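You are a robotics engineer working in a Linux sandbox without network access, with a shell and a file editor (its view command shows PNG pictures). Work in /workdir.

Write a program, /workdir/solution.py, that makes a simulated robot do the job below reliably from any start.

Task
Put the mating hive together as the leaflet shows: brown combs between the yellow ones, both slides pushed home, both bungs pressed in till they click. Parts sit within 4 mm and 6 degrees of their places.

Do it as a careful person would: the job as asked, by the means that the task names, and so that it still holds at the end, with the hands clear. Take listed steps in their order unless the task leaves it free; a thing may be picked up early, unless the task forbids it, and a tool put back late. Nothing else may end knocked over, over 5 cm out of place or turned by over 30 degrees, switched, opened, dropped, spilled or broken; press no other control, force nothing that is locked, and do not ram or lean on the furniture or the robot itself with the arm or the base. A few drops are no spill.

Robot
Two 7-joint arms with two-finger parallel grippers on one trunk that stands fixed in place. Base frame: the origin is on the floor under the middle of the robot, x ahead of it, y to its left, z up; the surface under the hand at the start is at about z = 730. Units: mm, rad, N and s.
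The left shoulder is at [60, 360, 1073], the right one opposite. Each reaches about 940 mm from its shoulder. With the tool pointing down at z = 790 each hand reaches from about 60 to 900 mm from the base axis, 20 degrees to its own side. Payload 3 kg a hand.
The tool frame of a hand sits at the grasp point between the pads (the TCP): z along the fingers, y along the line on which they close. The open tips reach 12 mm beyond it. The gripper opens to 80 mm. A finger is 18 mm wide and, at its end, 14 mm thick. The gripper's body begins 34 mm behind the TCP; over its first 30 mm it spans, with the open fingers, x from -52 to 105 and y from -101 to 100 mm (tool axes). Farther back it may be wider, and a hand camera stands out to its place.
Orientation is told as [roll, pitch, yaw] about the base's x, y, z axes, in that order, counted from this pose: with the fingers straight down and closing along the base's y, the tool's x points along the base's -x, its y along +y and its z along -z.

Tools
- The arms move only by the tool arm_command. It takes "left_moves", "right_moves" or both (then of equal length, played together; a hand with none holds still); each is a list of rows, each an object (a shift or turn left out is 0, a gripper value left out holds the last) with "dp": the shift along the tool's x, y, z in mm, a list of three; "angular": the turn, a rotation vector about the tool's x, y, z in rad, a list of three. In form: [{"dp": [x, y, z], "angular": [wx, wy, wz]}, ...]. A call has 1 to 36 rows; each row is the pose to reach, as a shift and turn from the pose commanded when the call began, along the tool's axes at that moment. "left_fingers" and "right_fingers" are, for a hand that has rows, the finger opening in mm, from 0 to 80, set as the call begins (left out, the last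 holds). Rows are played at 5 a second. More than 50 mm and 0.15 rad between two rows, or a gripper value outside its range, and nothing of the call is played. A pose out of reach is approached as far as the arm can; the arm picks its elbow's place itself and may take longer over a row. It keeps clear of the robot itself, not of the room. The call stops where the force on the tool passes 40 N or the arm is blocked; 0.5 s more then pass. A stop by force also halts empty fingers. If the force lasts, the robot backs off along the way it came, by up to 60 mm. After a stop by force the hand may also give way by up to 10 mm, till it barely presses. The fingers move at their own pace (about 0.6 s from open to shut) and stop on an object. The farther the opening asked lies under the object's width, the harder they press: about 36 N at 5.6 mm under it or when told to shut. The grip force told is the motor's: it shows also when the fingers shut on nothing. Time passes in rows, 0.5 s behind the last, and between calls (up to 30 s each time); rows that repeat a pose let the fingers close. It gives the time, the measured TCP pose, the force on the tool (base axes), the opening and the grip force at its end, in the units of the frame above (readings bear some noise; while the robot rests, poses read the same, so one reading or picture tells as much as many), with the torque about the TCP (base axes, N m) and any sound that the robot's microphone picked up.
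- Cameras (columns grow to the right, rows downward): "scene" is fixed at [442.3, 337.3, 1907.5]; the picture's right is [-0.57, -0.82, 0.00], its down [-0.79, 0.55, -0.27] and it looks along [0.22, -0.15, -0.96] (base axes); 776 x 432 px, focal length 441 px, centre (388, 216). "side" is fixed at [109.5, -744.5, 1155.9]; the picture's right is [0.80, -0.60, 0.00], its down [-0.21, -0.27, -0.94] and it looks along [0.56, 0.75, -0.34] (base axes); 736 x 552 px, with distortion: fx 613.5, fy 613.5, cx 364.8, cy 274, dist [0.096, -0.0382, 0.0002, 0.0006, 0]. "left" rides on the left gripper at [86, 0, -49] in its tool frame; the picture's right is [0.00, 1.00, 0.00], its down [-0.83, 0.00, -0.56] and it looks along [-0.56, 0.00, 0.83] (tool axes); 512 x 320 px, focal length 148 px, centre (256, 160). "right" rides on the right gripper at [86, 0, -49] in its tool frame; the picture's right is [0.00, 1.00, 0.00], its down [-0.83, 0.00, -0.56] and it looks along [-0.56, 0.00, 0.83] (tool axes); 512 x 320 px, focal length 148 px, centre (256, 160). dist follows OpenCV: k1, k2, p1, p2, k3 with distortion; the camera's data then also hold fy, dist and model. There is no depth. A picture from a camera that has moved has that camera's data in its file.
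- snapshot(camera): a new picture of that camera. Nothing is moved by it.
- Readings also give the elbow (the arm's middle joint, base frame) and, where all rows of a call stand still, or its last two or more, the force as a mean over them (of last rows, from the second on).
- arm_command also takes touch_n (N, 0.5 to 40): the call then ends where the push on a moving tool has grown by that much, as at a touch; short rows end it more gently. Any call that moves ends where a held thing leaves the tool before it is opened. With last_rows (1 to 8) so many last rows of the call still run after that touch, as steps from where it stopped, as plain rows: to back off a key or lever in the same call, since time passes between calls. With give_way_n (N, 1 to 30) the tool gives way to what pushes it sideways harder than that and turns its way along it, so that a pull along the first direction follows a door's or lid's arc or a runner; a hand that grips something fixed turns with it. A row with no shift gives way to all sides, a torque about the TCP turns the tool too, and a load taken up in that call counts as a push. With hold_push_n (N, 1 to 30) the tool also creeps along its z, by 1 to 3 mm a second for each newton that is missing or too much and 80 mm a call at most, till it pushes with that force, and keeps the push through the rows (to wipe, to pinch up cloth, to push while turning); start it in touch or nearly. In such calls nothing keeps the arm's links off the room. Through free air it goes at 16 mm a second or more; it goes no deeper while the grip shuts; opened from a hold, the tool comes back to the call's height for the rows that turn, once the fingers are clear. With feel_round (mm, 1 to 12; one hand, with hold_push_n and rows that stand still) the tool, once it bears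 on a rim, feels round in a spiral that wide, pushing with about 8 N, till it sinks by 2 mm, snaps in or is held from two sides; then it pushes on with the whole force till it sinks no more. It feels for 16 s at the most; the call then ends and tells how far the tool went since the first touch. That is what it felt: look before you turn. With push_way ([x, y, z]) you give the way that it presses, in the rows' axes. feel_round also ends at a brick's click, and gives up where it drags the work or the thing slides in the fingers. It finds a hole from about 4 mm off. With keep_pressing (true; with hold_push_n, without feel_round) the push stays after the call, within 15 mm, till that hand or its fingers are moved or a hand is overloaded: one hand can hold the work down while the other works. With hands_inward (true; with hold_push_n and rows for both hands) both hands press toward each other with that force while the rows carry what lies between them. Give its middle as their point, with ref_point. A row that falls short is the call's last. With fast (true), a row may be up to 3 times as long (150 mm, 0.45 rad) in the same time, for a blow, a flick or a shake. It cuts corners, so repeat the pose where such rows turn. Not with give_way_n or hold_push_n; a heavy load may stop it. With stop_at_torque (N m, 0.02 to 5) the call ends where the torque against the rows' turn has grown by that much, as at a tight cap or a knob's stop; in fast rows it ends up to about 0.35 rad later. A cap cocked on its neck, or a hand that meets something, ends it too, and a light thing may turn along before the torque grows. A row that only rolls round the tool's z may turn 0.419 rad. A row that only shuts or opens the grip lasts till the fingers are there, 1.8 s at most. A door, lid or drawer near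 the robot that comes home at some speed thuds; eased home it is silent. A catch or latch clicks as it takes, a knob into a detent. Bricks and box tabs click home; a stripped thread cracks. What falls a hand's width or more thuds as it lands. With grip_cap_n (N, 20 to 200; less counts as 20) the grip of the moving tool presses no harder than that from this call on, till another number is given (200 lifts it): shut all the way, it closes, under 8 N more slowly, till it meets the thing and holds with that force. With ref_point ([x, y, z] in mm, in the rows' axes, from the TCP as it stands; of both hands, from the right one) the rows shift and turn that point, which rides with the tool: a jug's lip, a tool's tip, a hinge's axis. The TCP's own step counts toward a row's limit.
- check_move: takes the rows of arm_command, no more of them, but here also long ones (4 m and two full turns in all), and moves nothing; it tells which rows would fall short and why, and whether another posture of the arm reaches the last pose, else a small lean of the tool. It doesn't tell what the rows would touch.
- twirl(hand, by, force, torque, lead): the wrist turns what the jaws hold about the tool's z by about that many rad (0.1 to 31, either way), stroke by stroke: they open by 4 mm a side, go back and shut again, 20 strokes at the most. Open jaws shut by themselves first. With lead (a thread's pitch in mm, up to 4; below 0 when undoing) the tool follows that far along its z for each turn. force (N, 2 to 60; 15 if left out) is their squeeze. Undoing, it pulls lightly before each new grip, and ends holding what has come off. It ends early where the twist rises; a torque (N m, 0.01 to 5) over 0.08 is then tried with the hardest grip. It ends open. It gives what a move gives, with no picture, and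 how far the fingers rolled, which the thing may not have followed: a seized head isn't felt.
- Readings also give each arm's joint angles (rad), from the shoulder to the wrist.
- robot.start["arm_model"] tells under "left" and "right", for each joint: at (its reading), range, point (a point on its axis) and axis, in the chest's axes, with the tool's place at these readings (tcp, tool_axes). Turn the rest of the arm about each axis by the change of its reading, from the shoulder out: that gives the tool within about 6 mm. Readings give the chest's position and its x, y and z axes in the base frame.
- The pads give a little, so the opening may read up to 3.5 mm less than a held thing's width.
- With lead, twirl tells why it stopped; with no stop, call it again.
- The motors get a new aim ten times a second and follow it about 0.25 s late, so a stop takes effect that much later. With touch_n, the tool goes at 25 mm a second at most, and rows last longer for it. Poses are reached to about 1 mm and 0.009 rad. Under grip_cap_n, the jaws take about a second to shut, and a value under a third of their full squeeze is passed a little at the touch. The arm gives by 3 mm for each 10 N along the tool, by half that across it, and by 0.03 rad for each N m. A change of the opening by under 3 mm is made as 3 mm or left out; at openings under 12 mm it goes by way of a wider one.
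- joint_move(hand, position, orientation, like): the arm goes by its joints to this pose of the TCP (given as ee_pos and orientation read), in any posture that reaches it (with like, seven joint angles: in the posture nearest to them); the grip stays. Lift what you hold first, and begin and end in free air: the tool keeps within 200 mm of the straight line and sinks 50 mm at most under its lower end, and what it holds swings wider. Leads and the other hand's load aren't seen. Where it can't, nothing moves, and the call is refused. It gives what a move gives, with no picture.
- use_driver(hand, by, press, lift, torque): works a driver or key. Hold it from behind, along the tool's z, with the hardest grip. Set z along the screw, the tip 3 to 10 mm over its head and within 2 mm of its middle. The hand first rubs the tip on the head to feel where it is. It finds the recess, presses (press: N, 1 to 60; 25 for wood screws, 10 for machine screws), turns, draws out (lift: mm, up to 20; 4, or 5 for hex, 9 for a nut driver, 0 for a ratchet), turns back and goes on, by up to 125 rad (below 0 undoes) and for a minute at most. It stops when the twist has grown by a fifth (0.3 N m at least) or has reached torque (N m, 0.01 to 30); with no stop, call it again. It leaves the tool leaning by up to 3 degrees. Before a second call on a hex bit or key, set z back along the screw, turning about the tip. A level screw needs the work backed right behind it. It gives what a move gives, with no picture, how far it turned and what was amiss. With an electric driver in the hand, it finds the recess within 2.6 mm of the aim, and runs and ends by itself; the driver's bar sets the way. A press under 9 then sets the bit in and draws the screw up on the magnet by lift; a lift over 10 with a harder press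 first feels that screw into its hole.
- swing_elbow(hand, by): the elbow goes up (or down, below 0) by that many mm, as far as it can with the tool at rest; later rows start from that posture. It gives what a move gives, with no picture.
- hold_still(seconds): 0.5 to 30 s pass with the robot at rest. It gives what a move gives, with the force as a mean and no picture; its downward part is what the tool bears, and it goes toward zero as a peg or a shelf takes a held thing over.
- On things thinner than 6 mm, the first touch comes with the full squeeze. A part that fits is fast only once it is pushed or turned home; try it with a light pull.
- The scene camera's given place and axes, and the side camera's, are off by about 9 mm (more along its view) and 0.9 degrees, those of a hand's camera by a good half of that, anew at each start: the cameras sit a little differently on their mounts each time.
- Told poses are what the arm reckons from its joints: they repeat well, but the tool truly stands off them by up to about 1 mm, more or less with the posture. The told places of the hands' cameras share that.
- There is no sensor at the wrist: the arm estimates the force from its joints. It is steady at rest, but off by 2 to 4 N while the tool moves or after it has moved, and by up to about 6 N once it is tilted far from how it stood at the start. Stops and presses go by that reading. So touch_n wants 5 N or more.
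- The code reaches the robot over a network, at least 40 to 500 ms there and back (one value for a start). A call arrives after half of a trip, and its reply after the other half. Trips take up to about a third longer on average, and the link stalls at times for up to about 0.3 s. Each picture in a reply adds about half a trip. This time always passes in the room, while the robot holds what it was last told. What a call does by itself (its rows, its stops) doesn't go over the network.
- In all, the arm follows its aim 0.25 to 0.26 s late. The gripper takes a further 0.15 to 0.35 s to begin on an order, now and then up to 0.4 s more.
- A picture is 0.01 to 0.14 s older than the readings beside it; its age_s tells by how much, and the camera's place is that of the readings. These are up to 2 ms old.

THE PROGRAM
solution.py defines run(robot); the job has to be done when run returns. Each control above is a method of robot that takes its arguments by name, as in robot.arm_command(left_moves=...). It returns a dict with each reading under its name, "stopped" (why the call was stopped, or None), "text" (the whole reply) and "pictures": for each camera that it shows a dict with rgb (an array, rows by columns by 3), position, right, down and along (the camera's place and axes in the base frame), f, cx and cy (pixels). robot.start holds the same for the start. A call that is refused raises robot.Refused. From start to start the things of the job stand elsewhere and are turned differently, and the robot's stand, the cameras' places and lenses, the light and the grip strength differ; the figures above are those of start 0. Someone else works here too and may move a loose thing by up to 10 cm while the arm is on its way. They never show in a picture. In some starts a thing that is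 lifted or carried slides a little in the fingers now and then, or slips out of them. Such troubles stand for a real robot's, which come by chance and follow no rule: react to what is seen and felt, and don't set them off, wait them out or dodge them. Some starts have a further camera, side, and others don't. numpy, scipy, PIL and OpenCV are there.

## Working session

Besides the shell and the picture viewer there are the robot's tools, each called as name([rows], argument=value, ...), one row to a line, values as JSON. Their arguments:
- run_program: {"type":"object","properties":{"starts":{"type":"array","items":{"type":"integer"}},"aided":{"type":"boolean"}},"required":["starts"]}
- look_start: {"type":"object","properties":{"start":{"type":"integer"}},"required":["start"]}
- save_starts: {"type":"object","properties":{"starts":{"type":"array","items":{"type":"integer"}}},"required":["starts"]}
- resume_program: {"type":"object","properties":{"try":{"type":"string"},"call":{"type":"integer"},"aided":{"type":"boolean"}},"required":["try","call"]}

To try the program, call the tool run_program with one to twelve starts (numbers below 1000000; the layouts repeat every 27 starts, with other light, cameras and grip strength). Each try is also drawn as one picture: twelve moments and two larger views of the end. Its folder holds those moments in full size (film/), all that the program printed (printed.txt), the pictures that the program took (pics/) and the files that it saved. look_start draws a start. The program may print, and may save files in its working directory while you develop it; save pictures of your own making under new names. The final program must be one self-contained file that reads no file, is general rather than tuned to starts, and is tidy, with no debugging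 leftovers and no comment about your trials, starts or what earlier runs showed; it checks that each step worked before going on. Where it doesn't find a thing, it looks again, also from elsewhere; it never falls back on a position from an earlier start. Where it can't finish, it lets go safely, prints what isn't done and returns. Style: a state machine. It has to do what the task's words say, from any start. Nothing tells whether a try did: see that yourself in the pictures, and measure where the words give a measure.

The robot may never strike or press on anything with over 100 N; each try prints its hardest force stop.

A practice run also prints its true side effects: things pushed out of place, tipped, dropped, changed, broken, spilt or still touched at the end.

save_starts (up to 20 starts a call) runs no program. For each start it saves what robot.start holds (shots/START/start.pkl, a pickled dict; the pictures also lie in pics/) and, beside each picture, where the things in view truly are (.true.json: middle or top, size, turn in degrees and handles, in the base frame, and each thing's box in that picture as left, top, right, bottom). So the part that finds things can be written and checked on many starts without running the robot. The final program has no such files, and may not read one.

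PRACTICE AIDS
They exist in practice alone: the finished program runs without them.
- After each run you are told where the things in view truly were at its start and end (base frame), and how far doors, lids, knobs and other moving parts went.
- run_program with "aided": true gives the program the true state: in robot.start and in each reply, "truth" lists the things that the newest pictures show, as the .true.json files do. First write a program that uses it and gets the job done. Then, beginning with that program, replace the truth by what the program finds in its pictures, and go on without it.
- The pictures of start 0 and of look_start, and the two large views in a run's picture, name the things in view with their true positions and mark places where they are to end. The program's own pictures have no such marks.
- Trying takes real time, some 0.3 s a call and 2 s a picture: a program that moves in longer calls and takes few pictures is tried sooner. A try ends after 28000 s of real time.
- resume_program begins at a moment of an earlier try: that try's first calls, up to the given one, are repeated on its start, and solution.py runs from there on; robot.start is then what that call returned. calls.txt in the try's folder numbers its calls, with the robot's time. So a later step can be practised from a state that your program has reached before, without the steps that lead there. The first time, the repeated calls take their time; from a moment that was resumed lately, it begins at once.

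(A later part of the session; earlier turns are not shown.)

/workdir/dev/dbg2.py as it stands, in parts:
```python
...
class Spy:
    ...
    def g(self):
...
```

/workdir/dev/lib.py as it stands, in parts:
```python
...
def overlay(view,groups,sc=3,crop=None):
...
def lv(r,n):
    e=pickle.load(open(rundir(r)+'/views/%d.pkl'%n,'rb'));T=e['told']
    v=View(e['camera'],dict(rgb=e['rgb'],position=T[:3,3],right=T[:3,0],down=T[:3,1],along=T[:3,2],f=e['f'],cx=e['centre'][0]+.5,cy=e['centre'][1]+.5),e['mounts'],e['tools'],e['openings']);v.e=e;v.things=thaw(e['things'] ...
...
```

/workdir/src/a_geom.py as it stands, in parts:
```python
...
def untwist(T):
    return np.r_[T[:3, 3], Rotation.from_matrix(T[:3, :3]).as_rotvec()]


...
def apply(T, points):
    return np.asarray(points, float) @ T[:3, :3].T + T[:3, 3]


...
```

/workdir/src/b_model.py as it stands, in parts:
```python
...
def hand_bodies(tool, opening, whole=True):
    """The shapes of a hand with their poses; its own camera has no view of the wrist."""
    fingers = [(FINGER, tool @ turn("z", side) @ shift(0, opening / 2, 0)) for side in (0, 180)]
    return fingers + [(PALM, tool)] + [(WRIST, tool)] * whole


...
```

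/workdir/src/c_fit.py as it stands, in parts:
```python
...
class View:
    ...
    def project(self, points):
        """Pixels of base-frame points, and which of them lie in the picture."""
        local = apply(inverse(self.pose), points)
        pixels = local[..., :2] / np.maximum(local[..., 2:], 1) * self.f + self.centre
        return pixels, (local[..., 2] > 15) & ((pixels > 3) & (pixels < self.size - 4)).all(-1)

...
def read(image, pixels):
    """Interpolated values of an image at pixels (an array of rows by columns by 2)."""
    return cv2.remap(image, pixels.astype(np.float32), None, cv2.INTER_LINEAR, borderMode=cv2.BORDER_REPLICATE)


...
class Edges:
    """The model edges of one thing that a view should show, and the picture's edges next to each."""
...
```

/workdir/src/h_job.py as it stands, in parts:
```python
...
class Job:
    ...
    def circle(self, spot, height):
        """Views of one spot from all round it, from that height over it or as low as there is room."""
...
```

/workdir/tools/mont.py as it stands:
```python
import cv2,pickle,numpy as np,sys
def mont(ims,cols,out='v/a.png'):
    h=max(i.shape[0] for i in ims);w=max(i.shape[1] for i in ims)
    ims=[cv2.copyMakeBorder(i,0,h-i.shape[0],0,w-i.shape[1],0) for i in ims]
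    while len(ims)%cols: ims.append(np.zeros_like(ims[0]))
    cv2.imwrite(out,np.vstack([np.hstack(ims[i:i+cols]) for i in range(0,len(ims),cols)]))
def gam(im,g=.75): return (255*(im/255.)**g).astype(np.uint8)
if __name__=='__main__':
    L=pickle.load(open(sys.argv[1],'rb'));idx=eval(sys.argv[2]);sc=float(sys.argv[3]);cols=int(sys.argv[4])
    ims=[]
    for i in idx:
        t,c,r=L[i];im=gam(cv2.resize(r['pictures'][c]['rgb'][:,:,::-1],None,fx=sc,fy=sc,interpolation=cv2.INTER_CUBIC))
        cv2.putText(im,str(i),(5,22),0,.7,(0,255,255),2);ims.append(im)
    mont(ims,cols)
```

run_program(starts=[132,133,135,142], aided=true)

```text
start 132: the program ran to its end; ended at 290 s after 99 calls; force stops 0; side effects: none; picture: runs/039_start132/film.png
truly, at the start (base frame, mm): hive body middle [850.0, 46.0, 792.0], turned -93.0 degrees; floor slide middle [649.0, -21.0, 740.0], turned -103.0 degrees; entrance slide middle [672.0, -205.0, 772.0], turned -73.0 degrees; queen grid middle [690.0, -266.0, 788.0], turned -73.0 degrees; syrup feeder middle [728.0, -492.0, 779.0], turned 55.0 degrees; foundation frame middle [597.0, 234.0, 794.0], turned -90.0 degrees; comb frame middle [598.0, 354.0, 794.0], turned -90.0 degrees; comb frame middle [597.0, 274.0, 794.0], turned -90.0 degrees; comb frame middle [597.0, 194.0, 794.0], turned -90.0 degrees; foundation frame middle [598.0, 314.0, 794.0], turned -90.0 degrees; crown board middle [827.0, 362.0, 743.0], turned -89.0 degrees; hive roof middle [928.0, -286.0, 775.0], turned -178.0 degrees; cork bung middle [615.0, -420.0, 741.0], turned -20.0 degrees; cork bung middle [712.0, -341.0, 741.0], turned -31.0 degrees; frame rack middle [597.0, 274.0, 783.0], turned -90.0 degrees; slotted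 block middle [682.0, -241.0, 743.0], turned -73.0 degrees
truly, at the end (base frame, mm): hive body middle [869.0, 45.0, 792.0], turned -93.0 degrees; floor slide middle [847.0, 27.0, 748.0], turned -93.0 degrees; entrance slide middle [672.0, -205.0, 772.0], turned -73.0 degrees; queen grid middle [690.0, -266.0, 788.0], turned -73.0 degrees; syrup feeder middle [728.0, -492.0, 779.0], turned 55.0 degrees; foundation frame middle [597.0, 234.0, 794.0], turned -90.0 degrees; comb frame middle [598.0, 354.0, 794.0], turned -90.0 degrees; comb frame middle [597.0, 274.0, 794.0], turned -90.0 degrees; comb frame middle [597.0, 194.0, 794.0], turned -90.0 degrees; foundation frame middle [598.0, 314.0, 794.0], turned -90.0 degrees; crown board middle [827.0, 362.0, 743.0], turned -89.0 degrees; hive roof middle [928.0, -286.0, 775.0], turned -178.0 degrees; cork bung middle [615.0, -420.0, 741.0], turned -20.0 degrees; cork bung middle [712.0, -341.0, 741.0], turned -31.0 degrees; frame rack middle [597.0, 274.0, 783.0], turned -90.0 degrees; slotted block middle [682.0, -241.0, 743.0], turned -73.0 degrees

start 133: the program ran to its end; ended at 892 s after 408 calls; force stops 0; side effects: none; picture: runs/039_start133/film.png
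truly, at the start (base frame, mm): hive body middle [845.0, 23.0, 792.0], turned -82.0 degrees; floor slide middle [607.0, 35.0, 740.0], turned -89.0 degrees; entrance slide middle [648.0, -186.0, 772.0], turned -82.0 degrees; queen grid middle [657.0, -249.0, 788.0], turned -82.0 degrees; syrup feeder middle [603.0, -329.0, 779.0], turned -78.0 degrees; foundation frame middle [615.0, 300.0, 794.0], turned -108.0 degrees; comb frame middle [653.0, 414.0, 794.0], turned -108.0 degrees; comb frame middle [628.0, 338.0, 794.0], turned -108.0 degrees; comb frame middle [603.0, 262.0, 794.0], turned -108.0 degrees; foundation frame middle [640.0, 376.0, 794.0], turned -108.0 degrees; crown board middle [844.0, 435.0, 743.0], turned -97.0 degrees; hive roof middle [936.0, -387.0, 775.0], turned -157.0 degrees; cork bung middle [621.0, -461.0, 741.0], turned 3.0 degrees; cork bung middle [701.0, -429.0, 741.0], turned -66.0 degrees; frame rack middle [628.0, 338.0, 783.0], turned -108.0 degrees; slotted block middle [653.0, -223.0, 743.0], turned -82.0 degrees
truly, at the end (base frame, mm): hive body middle [731.0, 8.0, 792.0], turned -90.0 degrees; floor slide middle [710.0, -9.0, 748.0], turned -90.0 degrees; entrance slide middle [732.0, 140.0, 785.0], turned -90.0 degrees; queen grid middle [732.0, -70.0, 800.0], turned -90.0 degrees; syrup feeder middle [732.0, -107.0, 797.0], turned -90.0 degrees; foundation frame middle [732.0, -47.0, 805.0], turned 90.0 degrees; comb frame middle [730.0, -11.0, 805.0], turned -90.0 degrees; comb frame middle [730.0, 58.0, 805.0], turned -90.0 degrees; comb frame middle [730.0, 23.0, 805.0], turned -90.0 degrees; foundation frame middle [732.0, 94.0, 805.0], turned -90.0 degrees; crown board middle [732.0, -11.0, 868.0], turned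 -90.0 degrees; hive roof middle [732.0, -10.0, 886.0], turned -90.0 degrees; cork bung middle [732.0, -91.0, 866.0], turned 33.0 degrees; cork bung middle [731.0, 69.0, 866.0], turned -35.0 degrees; frame rack middle [628.0, 339.0, 783.0], turned -108.0 degrees; slotted block middle [653.0, -221.0, 743.0], turned -81.0 degrees

start 135: the program ran to its end; ended at 809 s after 395 calls; force stops 0; side effects: none; picture: runs/039_start135/film.png
truly, at the start (base frame, mm): hive body middle [847.0, 42.0, 792.0], turned -81.0 degrees; floor slide middle [630.0, 35.0, 740.0], turned -88.0 degrees; entrance slide middle [623.0, -138.0, 772.0], turned -76.0 degrees; queen grid middle [639.0, -200.0, 788.0], turned -76.0 degrees; syrup feeder middle [630.0, -287.0, 779.0], turned -91.0 degrees; foundation frame middle [607.0, 262.0, 794.0], turned -87.0 degrees; comb frame middle [601.0, 382.0, 794.0], turned -87.0 degrees; comb frame middle [605.0, 302.0, 794.0], turned -87.0 degrees; comb frame middle [609.0, 222.0, 794.0], turned -87.0 degrees; foundation frame middle [603.0, 342.0, 794.0], turned -87.0 degrees; crown board middle [795.0, 406.0, 743.0], turned -99.0 degrees; hive roof middle [893.0, -335.0, 775.0], turned -13.0 degrees; cork bung middle [594.0, -383.0, 741.0], turned -19.0 degrees; cork bung middle [652.0, -360.0, 741.0], turned -16.0 degrees; frame rack middle [605.0, 302.0, 783.0], turned -87.0 degrees; slotted block middle [632.0, -174.0, 743.0], turned -76.0 degrees
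truly, at the end (base frame, mm): hive body middle [758.0, 26.0, 792.0], turned -80.0 degrees; floor slide middle [740.0, 4.0, 748.0], turned -80.0 degrees; entrance slide middle [735.0, 156.0, 785.0], turned -80.0 degrees; queen grid middle [772.0, -51.0, 800.0], turned -80.0 degrees; syrup feeder middle [778.0, -87.0, 797.0], turned -80.0 degrees; foundation frame middle [769.0, -23.0, 809.0], turned -76.0 degrees; comb frame middle [762.0, 7.0, 805.0], turned 100.0 degrees; comb frame middle [749.0, 74.0, 805.0], turned -80.0 degrees; comb frame middle [755.0, 41.0, 805.0], turned -80.0 degrees; foundation frame middle [742.0, 110.0, 805.0], turned -80.0 degrees; crown board middle [761.0, 9.0, 870.0], turned -80.0 degrees; hive roof middle [762.0, 9.0, 888.0], turned 100.0 degrees; cork bung middle [774.0, -70.0, 868.0], turned -9.0 degrees; frame rack middle [605.0, 301.0, 783.0], turned -87.0 degrees; slotted block middle [632.0, -174.0, 743.0], turned -76.0 degrees

start 142: the program ran to its end; ended at 926 s after 432 calls; force stops 0; side effects: none; picture: runs/039_start142/film.png
truly, at the start (base frame, mm): hive body middle [851.0, 99.0, 792.0], turned 89.0 degrees; floor slide middle [635.0, 53.0, 740.0], turned -96.0 degrees; entrance slide middle [626.0, -103.0, 772.0], turned -75.0 degrees; queen grid middle [642.0, -165.0, 788.0], turned -75.0 degrees; syrup feeder middle [704.0, -432.0, 779.0], turned 78.0 degrees; foundation frame middle [614.0, 251.0, 794.0], turned -90.0 degrees; comb frame middle [613.0, 371.0, 794.0], turned -90.0 degrees; comb frame middle [613.0, 291.0, 794.0], turned -90.0 degrees; comb frame middle [614.0, 211.0, 794.0], turned -90.0 degrees; foundation frame middle [613.0, 331.0, 794.0], turned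 -90.0 degrees; crown board middle [823.0, 445.0, 743.0], turned 65.0 degrees; hive roof middle [922.0, -296.0, 775.0], turned -105.0 degrees; cork bung middle [591.0, -375.0, 741.0], turned -4.0 degrees; cork bung middle [623.0, -239.0, 741.0], turned 131.0 degrees; frame rack middle [613.0, 291.0, 783.0], turned -90.0 degrees; slotted block middle [635.0, -139.0, 743.0], turned -75.0 degrees
truly, at the end (base frame, mm): hive body middle [767.0, 24.0, 792.0], turned -80.0 degrees; floor slide middle [749.0, 3.0, 748.0], turned -80.0 degrees; entrance slide middle [744.0, 154.0, 785.0], turned -80.0 degrees; queen grid middle [781.0, -53.0, 800.0], turned -80.0 degrees; syrup feeder middle [787.0, -90.0, 797.0], turned 100.0 degrees; foundation frame middle [776.0, -30.0, 805.0], turned -80.0 degrees; comb frame middle [771.0, 5.0, 805.0], turned 100.0 degrees; comb frame middle [758.0, 73.0, 805.0], turned -80.0 degrees; comb frame middle [765.0, 39.0, 805.0], turned -80.0 degrees; foundation frame middle [751.0, 107.0, 805.0], turned -80.0 degrees; crown board middle [772.0, 6.0, 868.0], turned 100.0 degrees; hive roof middle [771.0, 6.0, 886.0], turned -80.0 degrees; cork bung middle [786.0, -73.0, 866.0], turned -24.0 degrees; cork bung middle [758.0, 85.0, 867.0], turned 171.0 degrees; frame rack middle [613.0, 291.0, 783.0], turned -90.0 degrees; slotted block middle [636.0, -140.0, 743.0], turned -76.0 degrees
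```

```bash
cd /workdir && dev/sm 039; dev/lg 039_start132 20 90
```

```text
== 039_start132 FINISH#99 290s
   PLAN#72 entrance slide: no way to do it++
   Not done: entrance slide
   Not done: queen grid
   Not done: feeder
   Not done: brown comb 2
   Not done: brown comb 1
   Not done: brown comb 3
   Not done: yellow frame by the grid
   Not done: yellow frame by the entrance
   Not done: crown board
   Not done: bung 1
   Not done: bung 2
   Not done: roof
== 039_start133 FINISH#407 885s
   APPROACH#237 yellow frame by the entrance: the foundation isn't where it was
   fallen v[246, 248, 250, 252] foundation (641.2 376.8 747.6 y72.1 l0.7) m0.62 w0.54 p1.01 err[ 0.9 -0.6 -0.4] y
   found foundation (641.2 376.8 747.6 y72.1 l0.7) m0.62 w0.54 err[ 0.9 -0.6 -0.4] yaw72/-108 tilt0
== 039_start135 FINISH#394 803s
   CHECK#241 yellow frame by the grid: the foundation isn't where it was
   found foundation (768.8 -23.0 760.6 y-75.9 l1.4) m0.79 w0.60 err[-1.3 -0.  -2.4] yaw-75/-76 tilt3
   PLAN#248 yellow frame by the grid: it may be a little off its place, but can't be reached to mend that
== 039_start142 FINISH#431 920s
CHOOSE [floor slide] #24 61s cpu25
PLAN [floor slide] #24 61s cpu25
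   plan floor right (601.4 -9.7 730.0 y-103.0 l0.0) -> (780.1 31.9 738.6 y-93.1 l0.0) grip [  0. -24.  17.] tilt 22
APPROACH [floor slide] #24 61s cpu25
     #25 91s r 22r {fingers: 45.0} [575.1, -3.4, 823.1] F[-0.3, 0.4, 1.3] op45.0  
   see v[26, 27] floor m0.78 w0.68 n316 g1.1 d[ 0.5 -1.1  0. ] 0.0deg err[ 0.1 -0.8 -0.3] yaw-103/-103 tilt0
GRIP [floor slide] #27 91s cpu26
     #28 94s r 6r  [575.4, -4.8, 781.3] F[0.2, -1.6, 3.2] op45.0  
   see v[29] floor m0.79 w0.60 n245 g0.8 d[ 0.5 -0.4  0. ] 0.1deg err[ 0.5 -1.1 -0.3] yaw-103/-103 tilt0
     #30 98s r 15r {touch_n: 9} [579.4, -6.2, 747.4] F[-1.5, 0.6, 0.7] op45.0  
     #31 101s r 4r {fingers: 0.0} [579.4, -6.2, 747.5] F[-1.6, -1.3, 1.4] op23.8  
CARRY [floor slide] #31 101s cpu26
     #32 103s r 8r  [579.4, -6.3, 769.5] F[0.3, -0.2, 1.0] op23.8  
     #33 107s r 15r  [623.1, 41.3, 780.8] F[2.5, -1.3, 1.1] op23.6  
INSERT [floor slide] #33 107s cpu26
   see v[34, 35] floor(held) m0.73 w0.65 n184 g0.6 d[1.4 0.2 2.2] 3.1deg err[ 0.4 -0.2 -0.8] yaw-93/-93 tilt2
   see v[34, 35] body m0.72 w0.66 n223 g2.3 d[-0.2 -0.5  0.1] 0.1deg err[-0.2 -0.7  0.5] yaw-93/-93 tilt0
     #36 111s r 9r {touch_n: 9} [624.5, 39.6, 755.0] F[0.5, -0.5, 2.9] op23.6  
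     #37 112s r 2r {touch_n: 9} [624.4, 39.6, 757.5] F[1.0, 1.0, 0.6] op23.6  
   see v[38, 39] floor(held) m0.75 w0.56 n185 g0.6 d[0. 0. 0.] 0.0deg err[ 1.2 -0.9 -0. ] yaw-93/-93 tilt1
   see v[38, 39] body m0.73 w0.68 n240 g2.3 d[-0.  -0.3 -0. ] 0.0deg err[-0.2 -0.9  0.5] yaw-93/-93 tilt0
     #40 117s r 14r {touch_n: 8} [637.7, 39.1, 754.9] F[0.7, -0.5, 1.0] op23.6  
   see v[41, 42] floor(held) m0.73 w0.46 n174 g0.6 d[0. 0. 0.] 0.0deg err[ 0.5 -0.4  0.2] yaw-93/-93 tilt1
   see v[41, 42] body m0.73 w0.65 n245 g2.4 d[ 4.5 -0.6  0. ] 0.2deg err[ 0.3 -0.6  0.5] yaw-93/-93 tilt0
     #43 120s r 5r {touch_n: 9} [629.7, 38.4, 757.4] F[-0.9, -0.7, -0.3] op23.6  
   see v[44, 45] floor(held) m0.75 w0.58 n188 g0.6 d[ 0. -0.  0.] 0.0deg err[ 0.5 -0.1 -0.1] yaw-93/-93 tilt1
   see v[44, 45] body m0.74 w0.68 n238 g2.3 d[ 0.   0.1 -0. ] 0.0deg err[ 0.3 -0.5  0.5] yaw-93/-93 tilt0
     #46 125s r 14r {touch_n: 8} [642.1, 37.5, 754.5] F[1.5, 0.8, 0.2] op23.6  
   see v[47, 48] floor(held) m0.74 w0.46 n174 g0.6 d[ 0. -0.  0.] 0.0deg err[ 0.9 -1.  -0. ] yaw-93/-93 tilt1
   see v[47, 48] body m0.74 w0.66 n250 g2.3 d[ 3.3 -0.2  0. ] 0.1deg err[-0.4 -0.7  0.5] yaw-93/-93 tilt0
     #49 129s r 6r {touch_n: 9} [632.4, 38.9, 759.8] F[1.1, 0.7, 2.3] op23.6  
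   see v[50, 51] floor(held) m0.76 w0.59 n188 g0.6 d[ 0. -0.  0.] 0.0deg err[ 0.2 -0.6  0.3] yaw-93/-93 tilt1
   see v[50, 51] body m0.74 w0.66 n223 g2.3 d[-0.1  0.2 -0. ] 0.0deg err[-0.4 -0.5  0.5] yaw-93/-93 tilt0
     #52 134s r 14r {touch_n: 8} [645.3, 38.0, 756.9] F[0.0, 0.7, -1.9] op23.6  
   see v[53, 54] floor(held) m0.74 w0.53 n178 g0.6 d[ 0.  0. -0.] 0.0deg err[ 1.1 -0.7  0.2] yaw-93/-93 tilt1
   see v[53, 54] body m0.74 w0.66 n226 g2.8 d[ 7.8 -0.5 -0. ] 0.2deg err[-0.6 -1.   0.5] yaw-92/-93 tilt0
     #55 137s r 4r {touch_n: 9} [640.5, 38.2, 755.4] F[2.3, 2.4, 0.7] op23.6  
   see v[56, 57] floor(held) m0.76 w0.57 n181 g0.6 d[-0.  0.  0.] 0.0deg err[ 1.3 -0.3 -0.1] yaw-92/-93 tilt1
   see v[56, 57] body m0.74 w0.64 n245 g2.3 d[-0.1  0.  -0. ] 0.0deg err[-0.7 -1.   0.5] yaw-92/-93 tilt0
     #58 142s r 14r {touch_n: 8} [652.7, 36.8, 752.6] F[-0.7, 0.9, 0.7] op23.6  
   see v[59, 60] floor(held) m0.76 w0.53 n169 g0.6 d[0. 0. 0.] 0.0deg err[ 0.5 -0.7 -0.8] yaw-92/-93 tilt1
   see v[59, 60] body m0.72 w0.67 n255 g2.1 d[ 0.5 -0.1  0. ] 0.0deg err[-1.2 -1.1  0.5] yaw-92/-93 tilt0
     #61 148s r 23r {touch_n: 10} [752.1, 31.6, 754.8] F[-1.3, -0.4, -0.1] op23.6  
     #62 151s r 9r {touch_n: 7} [758.3, 31.0, 755.1] F[-0.7, 1.3, 0.9] op23.6  
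RELEASE [floor slide] #62 151s cpu28
     #63 153s r 4r {fingers: 45.0} [758.3, 31.2, 755.4] F[-0.9, -0.5, 2.6] op44.6  
     #64 156s r 7r  [755.4, 30.5, 807.1] F[0.3, 0.4, 1.6] op44.6  
PLAN [floor slide] #64 156s cpu28
PUSH [floor slide] #64 156s cpu28
     #65 158s r 3r {fingers: 0.0} [725.2, 33.3, 807.6] F[0.6, 0.5, 2.4] op0.0  
   see v[66, 67] body m0.73 w0.69 n337 g1.0 d[ 0.9 -0.1 -0. ] 0.0deg err[-0.3 -1.2  0.5] yaw-92/-93 tilt0
   see v[66, 67] floor m0.81 w0.64 n212 g1.1 d[-0.5 -0.1 -0.8] 0.4deg err[ 1.5 -0.8 -0. ] yaw-93/-93 tilt0
   miss floor out 14.6 aside 1.0 deg 0.5 False
     #68 163s r 14r {touch_n: 9} [728.5, 33.0, 756.4] F[0.7, 0.4, 2.5] op0.0  
     #69 167s r 17r {touch_n: 12} [753.8, 32.9, 755.1] F[-3.9, 0.1, -0.2] op0.0  
     #70 170s r 11r  [741.0, 32.4, 807.0] F[0.2, -1.8, 0.2] op0.0  
CHECK [floor slide] #70 170s cpu28
   see v[71, 72] body m0.70 w0.67 n413 g1.0 d[ 2.3 -0.3 -0. ] 0.3deg err[ 0.  -1.5  0.5] yaw-92/-93 tilt0
   see v[71, 72] floor m0.78 w0.64 n220 g1.0 d[-0.4 -0.4 -0.1] 0.9deg err[ 0.2 -0.7  0.3] yaw-92/-93 tilt0
   miss floor out 0.2 aside 0.9 deg 0.9 True
   miss floor out 0.2 aside 0.9 deg 0.9 True
CHOOSE [floor slide] #72 170s cpu28
PLAN [entrance slide] #72 170s cpu28
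entrance slide: no way to do it
RECOVER [entrance slide] #72 170s cpu70
   TRUE [(gate, [672.0, -205.0, 772.0], -73.0, 3)]
     #74 204s r 9r  [738.0, 32.7, 883.7] F[-1.0, 1.3, -0.1] op0.0  
CHOOSE [entrance slide] #74 204s cpu70
PLAN [entrance slide] #74 204s cpu70
entrance slide: no way to do it
RECOVER [entrance slide] #74 204s cpu111
   TRUE [(gate, [672.0, -205.0, 772.0], -73.0, 3)]
     #76 238s r 9r  [734.8, 32.3, 959.5] F[0.8, -0.4, 0.3] op0.0  
SEARCH [entrance slide] #76 238s cpu111
   see v[90, 98] roof m0.77 w0.75 n1132 g1.9 d[-0.  -0.2  0. ] 0.0deg err[ 0.4 -0.2 -0.3] yaw-178/-178 tilt0
   see v[79, 90] body m0.72 w0.71 n1660 g2.0 d[0.1 1.5 0. ] 0.2deg err[ 0.1 -0.   0.5] yaw-92/-93 tilt0
   see v[79, 90] crown m0.83 w0.79 n703 g2.4 d[ 0.  0. -0.] 0.0deg err[1. 2. 0.] yaw90/-89 tilt0
   see v[90, 92] rack m0.71 w0.68 n1050 g1.6 d[-0.2 -0.2 -0. ] 0.1deg err[0.2 1.5 0.2] yaw89/-90 tilt0
   see v[79, 81] block m0.67 w0.55 n581 g2.3 d[-0.9 -0.2  0. ] 0.0deg err[-0.6  0.2 -0.2] yaw106/-73 tilt0
   see v[87, 79] gate m0.56 w0.47 n10 g2.7 d[0. 0. 0.] 0.0deg err[316.2 522.3 -29.2] yaw5/-73 tilt3
   see v[79, 92] leaflet m0.66 w0.51 n551 g2.5 d[-0.4  0.2  1. ] 0.2deg 
   see v[90, 79] feeder m0.73 w0.71 n687 g1.8 d[0.1 0.  0. ] 0.1deg err[-0.4 -0.3  0.2] yaw55/55 tilt0
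   see v[90, 79] bung m0.68 w0.55 n42 g1.9 d[-0.1 -0.   0. ] 0.0deg err[-1.   0.3  0.2] yaw0/-31 tilt0
   see v[79, 81] bung m0.68 w0.58 n68 g2.1 d[ 0.1 -0.  -0. ] 0.0deg err[-1.1  0.5  0.2] yaw0/-20 tilt0
   miss floor out -0.0 aside 0.0 deg 0.0 True
CHOOSE [entrance slide] #99 290s cpu113
PLAN [entrance slide] #99 290s cpu113
entrance slide: no way to do it
FINISH [entrance slide] #99 290s cpu154
Not done: entrance slide
```

```bash
cd /workdir && grep -n "yellow frame by the grid" runs/039_start135/log.txt | head -30
```

```text
311:PLAN [yellow frame by the grid] #215 454s cpu47
313:APPROACH [yellow frame by the grid] #215 454s cpu47
319:GRIP [yellow frame by the grid] #220 474s cpu47
325:CARRY [yellow frame by the grid] #224 484s cpu47
328:INSERT [yellow frame by the grid] #226 491s cpu47
342:RELEASE [yellow frame by the grid] #239 511s cpu52
345:CHECK [yellow frame by the grid] #241 515s cpu52
348:yellow frame by the grid: the foundation isn't where it was
349:RECOVER [yellow frame by the grid] #243 515s cpu54
353:SEARCH [yellow frame by the grid] #246 522s cpu54
362:CHOOSE [yellow frame by the grid] #248 522s cpu54
363:PLAN [yellow frame by the grid] #248 522s cpu54
364:yellow frame by the grid: it may be a little off its place, but can't be reached to mend that
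365:CHOOSE [yellow frame by the grid] #248 522s cpu54
```

```bash
cd /workdir && sed -n 1,45p runs/039_start132/log.txt | cut -c1-170; sed -n 309,366p runs/039_start135/log.txt | cut -c1-190
```

```text
SURVEY [floor slide] #0 0s cpu1
     #1 3s l 13r {'left_fingers': 80.0} [489.7, 399.5, 1059.5] F[-1.3, 0.3, -0.3] op80.0  
     #2 7s r 14r {'right_fingers': 80.0} [489.6, -399.7, 1060.1] F[-1.1, -1.2, 2.0] op80.0  
     #3 11s l 14r {'left_fingers': 80.0} [600.4, 300.0, 1080.0] F[-0.9, 0.6, -0.2] op80.0  
     #5 14s l 10r {'left_fingers': 80.0} [689.7, 169.5, 1060.2] F[0.4, 0.0, 0.9] op80.0  
     #7 18s l 10r {'left_fingers': 80.0} [790.0, 299.8, 1050.3] F[0.1, 0.1, -0.1] op80.0  
     #9 23s l 19r {'left_fingers': 80.0} [699.7, 400.1, 1050.3] F[1.1, -0.9, -0.6] op80.0  
     #11 29s l 24r {'left_fingers': 80.0} [689.9, 500.0, 1060.1] F[0.9, 0.0, -0.4] op80.0  
     #13 34s l 17r {'left_fingers': 80.0} [490.1, 400.1, 1059.5] F[0.4, 0.9, 1.2] op80.0  
     #14 38s r 14r {'right_fingers': 80.0} [600.2, -299.8, 1079.6] F[1.0, -0.1, 0.8] op80.0  
     #16 41s r 10r {'right_fingers': 80.0} [689.5, -170.3, 1059.9] F[-0.9, -0.3, 1.0] op80.0  
     #18 45s r 10r {'right_fingers': 80.0} [790.2, -299.4, 1049.7] F[2.1, 0.7, 3.3] op80.0  
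     #20 50s r 19r {'right_fingers': 80.0} [700.1, -400.2, 1050.5] F[3.3, -0.4, 1.0] op80.0  
     #22 56s r 24r {'right_fingers': 80.0} [690.6, -500.5, 1059.4] F[0.7, 1.1, 1.7] op80.0  
     #24 61s r 17r {'right_fingers': 80.0} [489.8, -399.8, 1059.9] F[-0.7, -0.1, 2.0] op80.0  
    roof (928.4 -286.0 730.0 y-178.2 l0.0) m0.78 w0.76 p0.85 err[ 0.4  0.  -0.4] yaw-178/-178 tilt0
    body (849.0 28.2 729.9 y-93.1 l0.0) m0.71 w0.70 p0.68 err[-0.1 -0.1  0.4] yaw-93/-93 tilt0
    floor (601.4 -9.7 730.0 y-103.0 l0.0) m0.81 w0.78 p0.88 err[-0.5  0.3 -0.4] yaw-103/-103 tilt0
    crown (828.0 364.0 730.0 y91.0 l0.0) m0.82 w0.74 p0.78 err[1. 2. 0.] yaw90/-89 tilt0
    comb (597.0 195.8 748.0 y89.9 l0.0) m0.00 w0.00 p0.00 err[ 0.   1.7 -0. ] yaw89/-90 tilt0
    comb (597.2 275.8 748.0 y89.9 l0.0) m0.00 w0.00 p0.00 err[0.2 1.7 0. ] yaw89/-90 tilt0
    comb (597.4 355.8 748.0 y89.9 l0.0) m0.00 w0.00 p0.00 err[-0.6  1.7  0. ] yaw89/-90 tilt0
    foundation (597.1 235.8 748.0 y89.9 l0.0) m0.00 w0.00 p0.00 err[ 0.1  1.7 -0. ] yaw89/-90 tilt0
    foundation (597.3 315.8 748.0 y89.9 l0.0) m0.00 w0.00 p0.00 err[-0.7  1.7  0. ] yaw89/-90 tilt0
    rack (597.4 275.8 730.0 y89.9 l0.0) m0.73 w0.63 p0.50 err[0.4 1.8 0.3] yaw89/-90 tilt0
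    block (682.3 -240.5 730.0 y106.5 l0.0) m0.68 w0.63 p0.50 err[ 0.3  0.5 -0.2] yaw106/-73 tilt0
    grid (689.0 -264.9 735.6 y106.6 l1.5) m0.74 w0.64 p0.65 err[-0.7 -0.2 -0.4] yaw106/-73 tilt2
    gate (992.3 354.1 732.0 y5.6 l90.0) m0.54 w0.44 p0.74 err[316.2 522.3 -29.2] yaw5/-73 tilt3
    leaflet (955.3 477.9 729.0 y-98.4 l0.0) m0.68 w0.48 p0.77 
    feeder (727.5 -492.3 730.0 y55.2 l0.0) m0.72 w0.67 p0.83 err[-0.5 -0.3  0.2] yaw55/55 tilt0
    bung (711.1 -340.7 730.0 y-0.2 l0.0) m0.70 w0.56 p0.50 err[-0.9  0.3  0.2] yaw0/-31 tilt0
    bung (613.8 -419.5 730.0 y-0.0 l0.0) m0.69 w0.60 p0.50 err[-1.2  0.5  0.2] yaw0/-20 tilt0
CHOOSE [floor slide] #24 61s cpu25
PLAN [floor slide] #24 61s cpu25
   plan floor right (601.4 -9.7 730.0 y-103.0 l0.0) -> (780.1 31.9 738.6 y-93.1 l0.0) grip [  0. -24.  17.] tilt 22
APPROACH [floor slide] #24 61s cpu25
     #25 91s r 22r {'right_fingers': 45.0} [575.1, -3.4, 823.1] F[-0.3, 0.4, 1.3] op45.0  
   see v[26, 27] floor m0.78 w0.68 n316 g1.1 d[ 0.5 -1.1  0. ] 0.0deg err[ 0.1 -0.8 -0.3] yaw-103/-103 tilt0
GRIP [floor slide] #27 91s cpu26
     #28 94s r 6r  [575.4, -4.8, 781.3] F[0.2, -1.6, 3.2] op45.0  
   see v[29] floor m0.79 w0.60 n245 g0.8 d[ 0.5 -0.4  0. ] 0.1deg err[ 0.5 -1.1 -0.3] yaw-103/-103 tilt0
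     #30 98s r 15r {'touch_n': 9} [579.4, -6.2, 747.4] F[-1.5, 0.6, 0.7] op45.0  
     #31 101s r 4r {'right_fingers': 0.0} [579.4, -6.2, 747.5] F[-1.6, -1.3, 1.4] op23.8  
CARRY [floor slide] #31 101s cpu26
     #32 103s r 8r  [579.4, -6.3, 769.5] F[0.3, -0.2, 1.0] op23.8  
   miss comb out -0.8 aside 1.0 deg 0.3 True
CHOOSE [brown comb 3] #215 454s cpu47
PLAN [yellow frame by the grid] #215 454s cpu47
   plan foundation right (606.9 259.5 748.0 y-86.9 l0.0) -> (767.1 -28.6 758.9 y-79.8 l0.0) grip [  0.   0. 101.] tilt 20
APPROACH [yellow frame by the grid] #215 454s cpu47
     #216 462s l 29r {'left_fingers': 80.0} [490.5, 400.2, 1060.0] F[-0.1, 0.3, 0.7] op79.6  q-2.3,2.2
     #217 NOTE joint_move [0.363, -0.461, -0.508, 2.569, -0.002, 0.836, -0.986] None
     #218 474s r 27r {'right_fingers': 28.0} [603.7, 258.9, 923.6] F[1.1, 0.5, 0.0] op27.9  
   see v[219, 220] rack m0.60 w0.58 n632 g0.8 d[ 0.   0.5 -0. ] 0.1deg err[-0.2 -0.8  0.2] yaw-87/-87 tilt0
   see v[219, 220] foundation m0.79 w0.62 n111 g1.0 d[0.2 0.8 0.5] 1.7deg err[ 0.1 -0.3  0.5] yaw-87/-87 tilt0
GRIP [yellow frame by the grid] #220 474s cpu47
     #221 477s r 6r  [602.5, 262.4, 882.1] F[-0.1, 1.4, -0.3] op27.9  
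   see v[222] rack m0.52 w0.45 n369 g0.6 d[ 0.3  0.4 -0. ] 0.1deg err[ 0.1 -0.4  0.2] yaw-87/-87 tilt0
   see v[222] foundation m0.79 w0.53 n64 g0.6 d[-0.4 -0.2 -1.4] 0.7deg err[-0.1 -0.1 -1. ] yaw-87/-87 tilt0
     #223 482s r 16r {'touch_n': 9} [606.5, 261.7, 847.0] F[-0.2, 0.6, -0.9] op27.9  
     #224 484s r 4r {'right_fingers': 0.0} [606.4, 261.7, 847.1] F[-0.1, 0.6, -0.8] op15.0  
CARRY [yellow frame by the grid] #224 484s cpu47
     #225 486s r 8r  [606.0, 261.6, 868.6] F[0.5, 0.2, -1.8] op15.0  
     #226 491s r 21r  [766.2, -28.3, 966.9] F[0.4, 0.6, -1.3] op15.0  
INSERT [yellow frame by the grid] #226 491s cpu47
   see v[227, 228] foundation(held) m0.64 w0.54 n131 g0.5 d[-0.6  0.5  0.9] 1.1deg err[ 1.4 -0.7 -1.9] yaw-80/-80 tilt1
   see v[227, 228] body m0.70 w0.61 n582 g0.9 d[ 0.9  0.9 -0. ] 0.1deg err[ 0.4 -0.4  0.4] yaw-79/-80 tilt0
     #229 497s r 22r {'touch_n': 9} [766.9, -27.7, 877.9] F[0.8, 1.1, -2.1] op15.0  
     #230 498s r 2r {'touch_n': 9} [766.7, -27.0, 877.9] F[1.3, 2.4, -1.4] op15.0  
   see v[231, 232] foundation(held) m0.72 w0.61 n61 g0.4 d[ 0. -0. -0.] 0.0deg err[ 1.1 -0.3 -1.9] yaw-80/-80 tilt0
   see v[231, 232] body m0.61 w0.46 n494 g0.7 d[-2.2  4.1  0.1] 0.1deg err[-1.8  3.7  0.5] yaw-79/-80 tilt0
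     #233 502s r 3r {'touch_n': 9} [764.3, -23.4, 877.5] F[1.3, 1.8, 0.1] op15.0  
   see v[234, 235] foundation(held) m0.70 w0.57 n60 g0.4 d[0. 0. 0.] 0.0deg err[ 1.5 -0.1 -1.3] yaw-79/-79 tilt0
   see v[234, 235] body m0.61 w0.44 n498 g0.5 d[0.2 0.1 0. ] 0.0deg err[-1.6  3.8  0.5] yaw-79/-80 tilt0
     #236 507s r 10r {'touch_n': 8} [766.0, -23.5, 867.5] F[1.7, 1.1, -1.1] op15.0  
   see v[237, 238] foundation(held) m0.71 w0.58 n47 g0.4 d[0. 0. 0.] 0.0deg err[ 2.1 -0.5 -1.3] yaw-79/-79 tilt1
   see v[237, 238] body m0.58 w0.43 n469 g0.5 d[-0.3  0.2 -0. ] 0.1deg err[-1.9  4.   0.5] yaw-79/-80 tilt0
     #239 511s r 3r {'touch_n': 7} [766.0, -23.4, 867.7] F[2.7, 0.7, -0.6] op15.0  
RELEASE [yellow frame by the grid] #239 511s cpu52
     #240 513s r 4r {'right_fingers': 20.0} [764.7, -22.9, 867.1] F[-1.9, -0.6, -0.9] op19.9  
     #241 515s r 7r  [761.9, -22.5, 918.7] F[0.6, 1.5, -1.4] op19.9  
CHECK [yellow frame by the grid] #241 515s cpu52
   see v[242, 243] body m0.61 w0.42 n658 g0.7 d[ 2.5 -6.2 -0.1] 0.1deg err[ 0.6 -2.2  0.3] yaw-79/-80 tilt0
   see v[242, 243] foundation m0.26 w0.18 n137 g1.0 d[0. 0. 0.] 0.0deg err[-0.7 -6.6 -4.2] yaw-79/-76 tilt3
yellow frame by the grid: the foundation isn't where it was
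RECOVER [yellow frame by the grid] #243 515s cpu54
   TRUE [('foundation', [769.0, -23.0, 809.0], -76.0, 3), ('foundation', [603.0, 341.0, 794.0], -87.0, 0)]
     #245 520s r 4r {'right_fingers': 27.9} [762.0, -22.6, 918.5] F[0.8, 1.4, -1.6] op27.9  
     #246 522s r 9r  [759.2, -22.8, 995.7] F[1.3, -0.2, -1.3] op27.9  
SEARCH [yellow frame by the grid] #246 522s cpu54
   miss floor out 0.0 aside 0.0 deg 0.0 True
   miss gate out -0.0 aside 0.0 deg 0.0 True
   miss grid out -0.0 aside 0.0 deg 0.0 True
   miss feeder out -0.0 aside 0.0 deg 0.0 True
   miss comb out -0.0 aside 0.0 deg 0.0 True
   miss comb out -0.0 aside 0.0 deg 0.0 True
   miss comb out -0.0 aside 0.0 deg 0.0 True
   found foundation (768.8 -23.0 760.6 y-75.9 l1.4) m0.79 w0.60 err[-1.3 -0.  -2.4] yaw-75/-76 tilt3
CHOOSE [yellow frame by the grid] #248 522s cpu54
PLAN [yellow frame by the grid] #248 522s cpu54
yellow frame by the grid: it may be a little off its place, but can't be reached to mend that
CHOOSE [yellow frame by the grid] #248 522s cpu54
PLAN [yellow frame by the entrance] #248 522s cpu54
```

```bash
cd /workdir && sed -n 25,45p runs/039_start135/log.txt | cut -c1-150 | head -5; grep "see .* body" runs/039_start135/log.txt | cut -c1-120 | sed -n 20,75p; cat > /tmp/a.py <<'E'
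exec(open('/workdir/dev/lib.py').read())
r='039_start135';ims=[]
for n in (231,232):
    v=lv(r,n);print(v.camera,untwist(v.mounts[v.camera]).round(3))
    b=[t for t in v.things if t.kind=='body'][0]
    G=[Edges(v,b,v.things,2)]
    ims.append(overlay(v,[g for g in G if len(g.index)],2))
cv2.imwrite('v/a.png',np.vstack(ims))
E
python /tmp/a.py
```

```text
    rack (604.5 300.7 730.0 y-87.0 l0.0) m0.71 w0.54 p0.50 err[-0.5 -1.3  0.2] yaw-86/-87 tilt0
    block (633.0 -174.9 730.0 y-76.2 l0.0) m0.77 w0.73 p0.50 
    grid (638.2 -199.2 735.7 y-76.0 l1.6) m0.79 w0.75 p0.63 err[-0.3 -0.6 -0.3] yaw-75/-76 tilt2
    gate (627.2 -148.8 734.9 y-75.1 l0.7) m0.77 w0.70 p0.59 err[ 1.  -0.3 -0.1] yaw-75/-76 tilt3
    leaflet (947.5 466.1 729.0 y-86.5 l0.0) m0.69 w0.51 p0.75 
   see v[142, 143] body m0.70 w0.68 n549 g0.9 d[ 0.2  0.5 -0.1] 0.0deg err[ 1.  -0.2  0.4] yaw-79/-80 tilt0
   see v[155, 156] body m0.72 w0.70 n651 g1.1 d[-1.2 -1.   0.1] 0.0deg err[-0.2 -1.2  0.4] yaw-79/-80 tilt0
   see v[159, 160] body m0.66 w0.51 n647 g0.6 d[ 0.  -0.8 -0.1] 0.0deg err[-0.1 -2.   0.4] yaw-79/-80 tilt0
   see v[162, 163] body m0.66 w0.52 n595 g0.5 d[ 0.2 -0.4 -0. ] 0.0deg err[ 0.1 -2.5  0.4] yaw-79/-80 tilt0
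   see v[167, 168] body m0.68 w0.47 n703 g0.8 d[-0.2 -0.1  0. ] 0.0deg err[-0.1 -2.5  0.4] yaw-79/-80 tilt0
   see v[178, 179] body m0.73 w0.68 n653 g1.1 d[-0.2  1.   0. ] 0.0deg err[-0.2 -1.5  0.4] yaw-79/-80 tilt0
   see v[182, 183] body m0.71 w0.58 n596 g0.6 d[ 0.2 -0.4 -0. ] 0.0deg err[-0.1 -2.   0.4] yaw-79/-80 tilt0
   see v[185, 186] body m0.67 w0.54 n547 g0.5 d[-0.  -0.4 -0. ] 0.0deg err[-0.1 -2.4  0.4] yaw-79/-80 tilt0
   see v[190, 191] body m0.71 w0.58 n656 g0.8 d[-0.   0.2  0. ] 0.0deg err[-0.1 -2.2  0.4] yaw-79/-80 tilt0
   see v[202, 203] body m0.76 w0.72 n874 g1.3 d[-0.3  0.2  0. ] 0.1deg err[-0.5 -2.   0.4] yaw-79/-80 tilt0
   see v[206, 207] body m0.72 w0.54 n948 g0.7 d[ 0.1  0.3 -0.1] 0.1deg err[-0.3 -1.7  0.4] yaw-79/-80 tilt0
   see v[209, 210] body m0.72 w0.53 n830 g0.7 d[0.  0.5 0.1] 0.0deg err[-0.3 -1.2  0.4] yaw-79/-80 tilt0
   see v[214, 215] body m0.73 w0.54 n1055 g0.9 d[-0.3  0.  -0. ] 0.0deg err[-0.6 -1.2  0.4] yaw-79/-80 tilt0
   see v[227, 228] body m0.70 w0.61 n582 g0.9 d[ 0.9  0.9 -0. ] 0.1deg err[ 0.4 -0.4  0.4] yaw-79/-80 tilt0
   see v[231, 232] body m0.61 w0.46 n494 g0.7 d[-2.2  4.1  0.1] 0.1deg err[-1.8  3.7  0.5] yaw-79/-80 tilt0
   see v[234, 235] body m0.61 w0.44 n498 g0.5 d[0.2 0.1 0. ] 0.0deg err[-1.6  3.8  0.5] yaw-79/-80 tilt0
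   see v[237, 238] body m0.58 w0.43 n469 g0.5 d[-0.3  0.2 -0. ] 0.1deg err[-1.9  4.   0.5] yaw-79/-80 tilt0
   see v[242, 243] body m0.61 w0.42 n658 g0.7 d[ 2.5 -6.2 -0.1] 0.1deg err[ 0.6 -2.2  0.3] yaw-79/-80 tilt0
   see v[259, 260] body m0.74 w0.65 n628 g1.2 d[-0.6  1.   0.1] 0.2deg err[-0.1 -1.2  0.4] yaw-79/-80 tilt0
   see v[263, 264] body m0.73 w0.67 n462 g0.7 d[-0.1 -0.5 -0. ] 0.0deg err[-0.2 -1.7  0.4] yaw-79/-80 tilt0
   see v[266, 267] body m0.74 w0.67 n440 g0.7 d[-0.   0.1 -0. ] 0.0deg err[-0.2 -1.6  0.4] yaw-79/-80 tilt0
   see v[271, 272] body m0.74 w0.66 n556 g0.9 d[0.1 0.4 0. ] 0.1deg err[-0.1 -1.2  0.4] yaw-79/-80 tilt0
   see v[282, 283] body m0.71 w0.56 n105 g3.9 d[-0.   0.   0.1] 0.0deg err[-0.1 -1.2  0.5] yaw-79/-80 tilt0
   see v[286, 287] body m0.75 w0.56 n96 g3.9 d[-0.  0. -0.] 0.0deg err[-0.1 -1.2  0.5] yaw-79/-80 tilt0
   see v[289, 290] body m0.78 w0.55 n85 g3.9 d[0. 0. 0.] 0.0deg err[-0.1 -1.2  0.5] yaw-79/-80 tilt0
   see v[294, 295] body m0.79 w0.56 n88 g3.9 d[ 0. -0.  0.] 0.0deg err[-0.1 -1.2  0.5] yaw-79/-80 tilt0
   see v[320, 321] body m0.76 w0.69 n221 g1.4 d[ 0.  -0.4  0. ] 0.0deg err[-0.1 -1.6  0.5] yaw-79/-80 tilt0
   see v[326, 327] body m0.79 w0.70 n244 g1.2 d[-0.1 -0.1  0. ] 0.0deg err[-0.2 -1.7  0.5] yaw-79/-80 tilt0
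   see v[351, 352] body m0.73 w0.55 n104 g3.7 d[-0.  0. -0.] 0.0deg err[-0.2 -1.7  0.5] yaw-79/-80 tilt0
   see v[357, 358] body m0.71 w0.54 n90 g3.7 d[-0. -0.  0.] 0.0deg err[-0.2 -1.7  0.5] yaw-79/-80 tilt0
   see v[360, 361] body m0.75 w0.66 n198 g1.5 d[0.2 0.6 0. ] 0.0deg err[ 0.  -1.1  0.5] yaw-79/-80 tilt0
   see v[360, 361] body m0.75 w0.66 n197 g1.5 d[ 0.   0.4 -0. ] 0.0deg err[ 0.  -0.7  0.5] yaw-79/-80 tilt0
   see v[372, 373] body m0.71 w0.55 n89 g3.7 d[ 0.  0. -0.] 0.0deg err[ 0.  -0.7  0.5] yaw-79/-80 tilt0
   see v[376, 377] body m0.69 w0.55 n91 g3.7 d[0. 0. 0.] 0.0deg err[ 0.  -0.7  0.5] yaw-79/-80 tilt0
   see v[379, 380] body m0.71 w0.54 n81 g3.8 d[0. 0. 0.] 0.0deg err[ 0.  -0.7  0.5] yaw-79/-80 tilt0
   see v[382, 383] body m0.69 w0.54 n80 g3.8 d[ 0. -0.  0.] 0.0deg err[ 0.  -0.7  0.5] yaw-79/-80 tilt0
   see v[385, 386] body m0.68 w0.53 n79 g3.8 d[-0.  0.  0.] 0.0deg err[ 0.  -0.7  0.5] yaw-79/-80 tilt0
   see v[390, 391] body m0.71 w0.54 n78 g3.8 d[ 0. -0.  0.] 0.0deg err[ 0.  -0.7  0.5] yaw-79/-80 tilt0
   see v[393, 394] body m0.73 w0.57 n127 g1.9 d[0.1 0.1 0. ] 0.0deg err[ 0.2 -0.6  0.5] yaw-79/-80 tilt0
   see v[393, 394] body m0.73 w0.58 n127 g1.9 d[ 0.   0.1 -0. ] 0.0deg err[ 0.2 -0.5  0.5] yaw-79/-80 tilt0
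left [ 3.355e+00  1.486e+00  1.751e+00 -1.000e-03  1.000e-03 -8.000e-03]
right [ 1.899e+00 -5.382e+00  2.731e+00 -2.000e-03 -5.000e-03 -3.000e-03]
```

View /workdir/v/a.png

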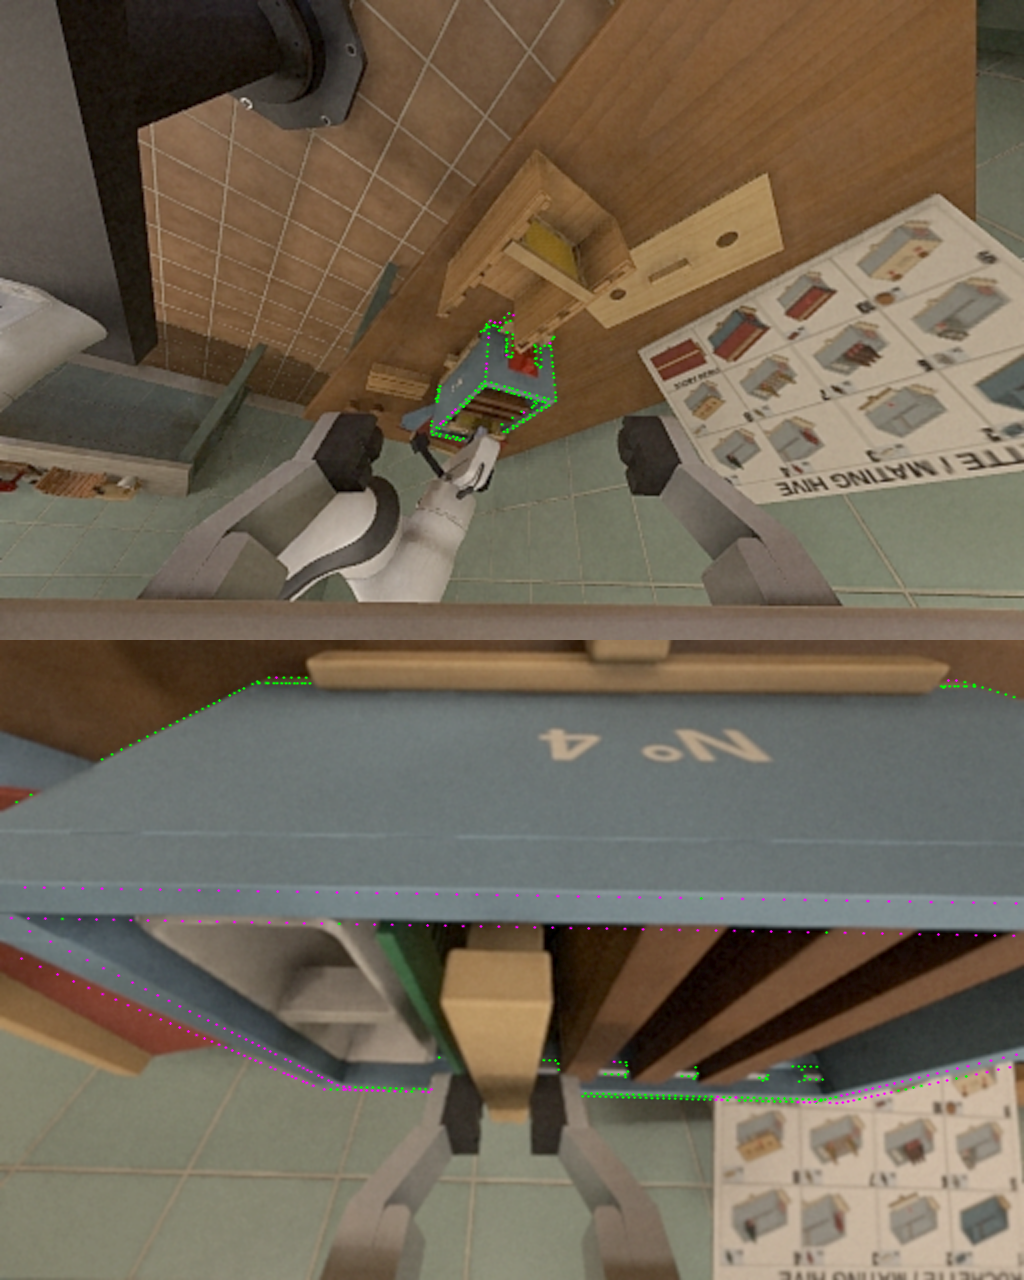

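```bash
cd /workdir && cat > /tmp/a.py <<'E'
exec(open('/workdir/dev/lib.py').read())
ims=[]
for r in ['039_start135','037_start120','037_start123']:
  for ns in ((4,6,8,10,12),(15,17,19,21,23)):
    V=[lv(r,n) for n in ns]
    med=np.median([v.e['rgb'] for v in V],0).astype('u1')
    im=cv2.resize(med[190:300,60:450,::-1],None,fx=3,fy=3,interpolation=cv2.INTER_CUBIC);im=gam(im)
    v=lv(r,26 if ns[0]==4 else 27);m=v.e['mounts'];v=V[0];v.mounts=m
    for sh,p in hand_bodies(v.tools[v.camera],80,False)[:2]:
        px=v.project(apply(p,sh.edge_points))[0]
        for q in px: cv2.circle(im,tuple(np.round(((q-[60,190]+.5)*3-.5)*16).astype(int)),10,(0,255,0),-1,cv2.LINE_AA,4)
    ims.append(im);print(r,v.camera,v.f,untwist(m[v.camera]).round(3))
cv2.imwrite('v/a.png',np.vstack(ims[:4]))
E
python /tmp/a.py
```

```text
039_start135 left 148.0 [ 3.355e+00  1.486e+00  1.751e+00 -1.000e-03  1.000e-03 -8.000e-03]
039_start135 right 148.0 [ 1.899e+00 -5.382e+00  2.731e+00 -2.000e-03 -5.000e-03 -3.000e-03]
037_start120 left 148.0 [-6.540e+00 -8.920e-01  8.133e+00 -9.000e-03  4.000e-03  3.000e-03]
037_start120 right 148.0 [-1.409 -0.908 -0.586 -0.004  0.003  0.004]
037_start123 left 148.0 [ 8.690e-01 -7.726e+00  3.169e+00 -2.000e-03  3.000e-03  2.000e-03]
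037_start123 right 148.0 [ 5.070e-01  1.703e+00  6.035e+00  5.000e-03 -2.000e-03  2.000e-03]
```

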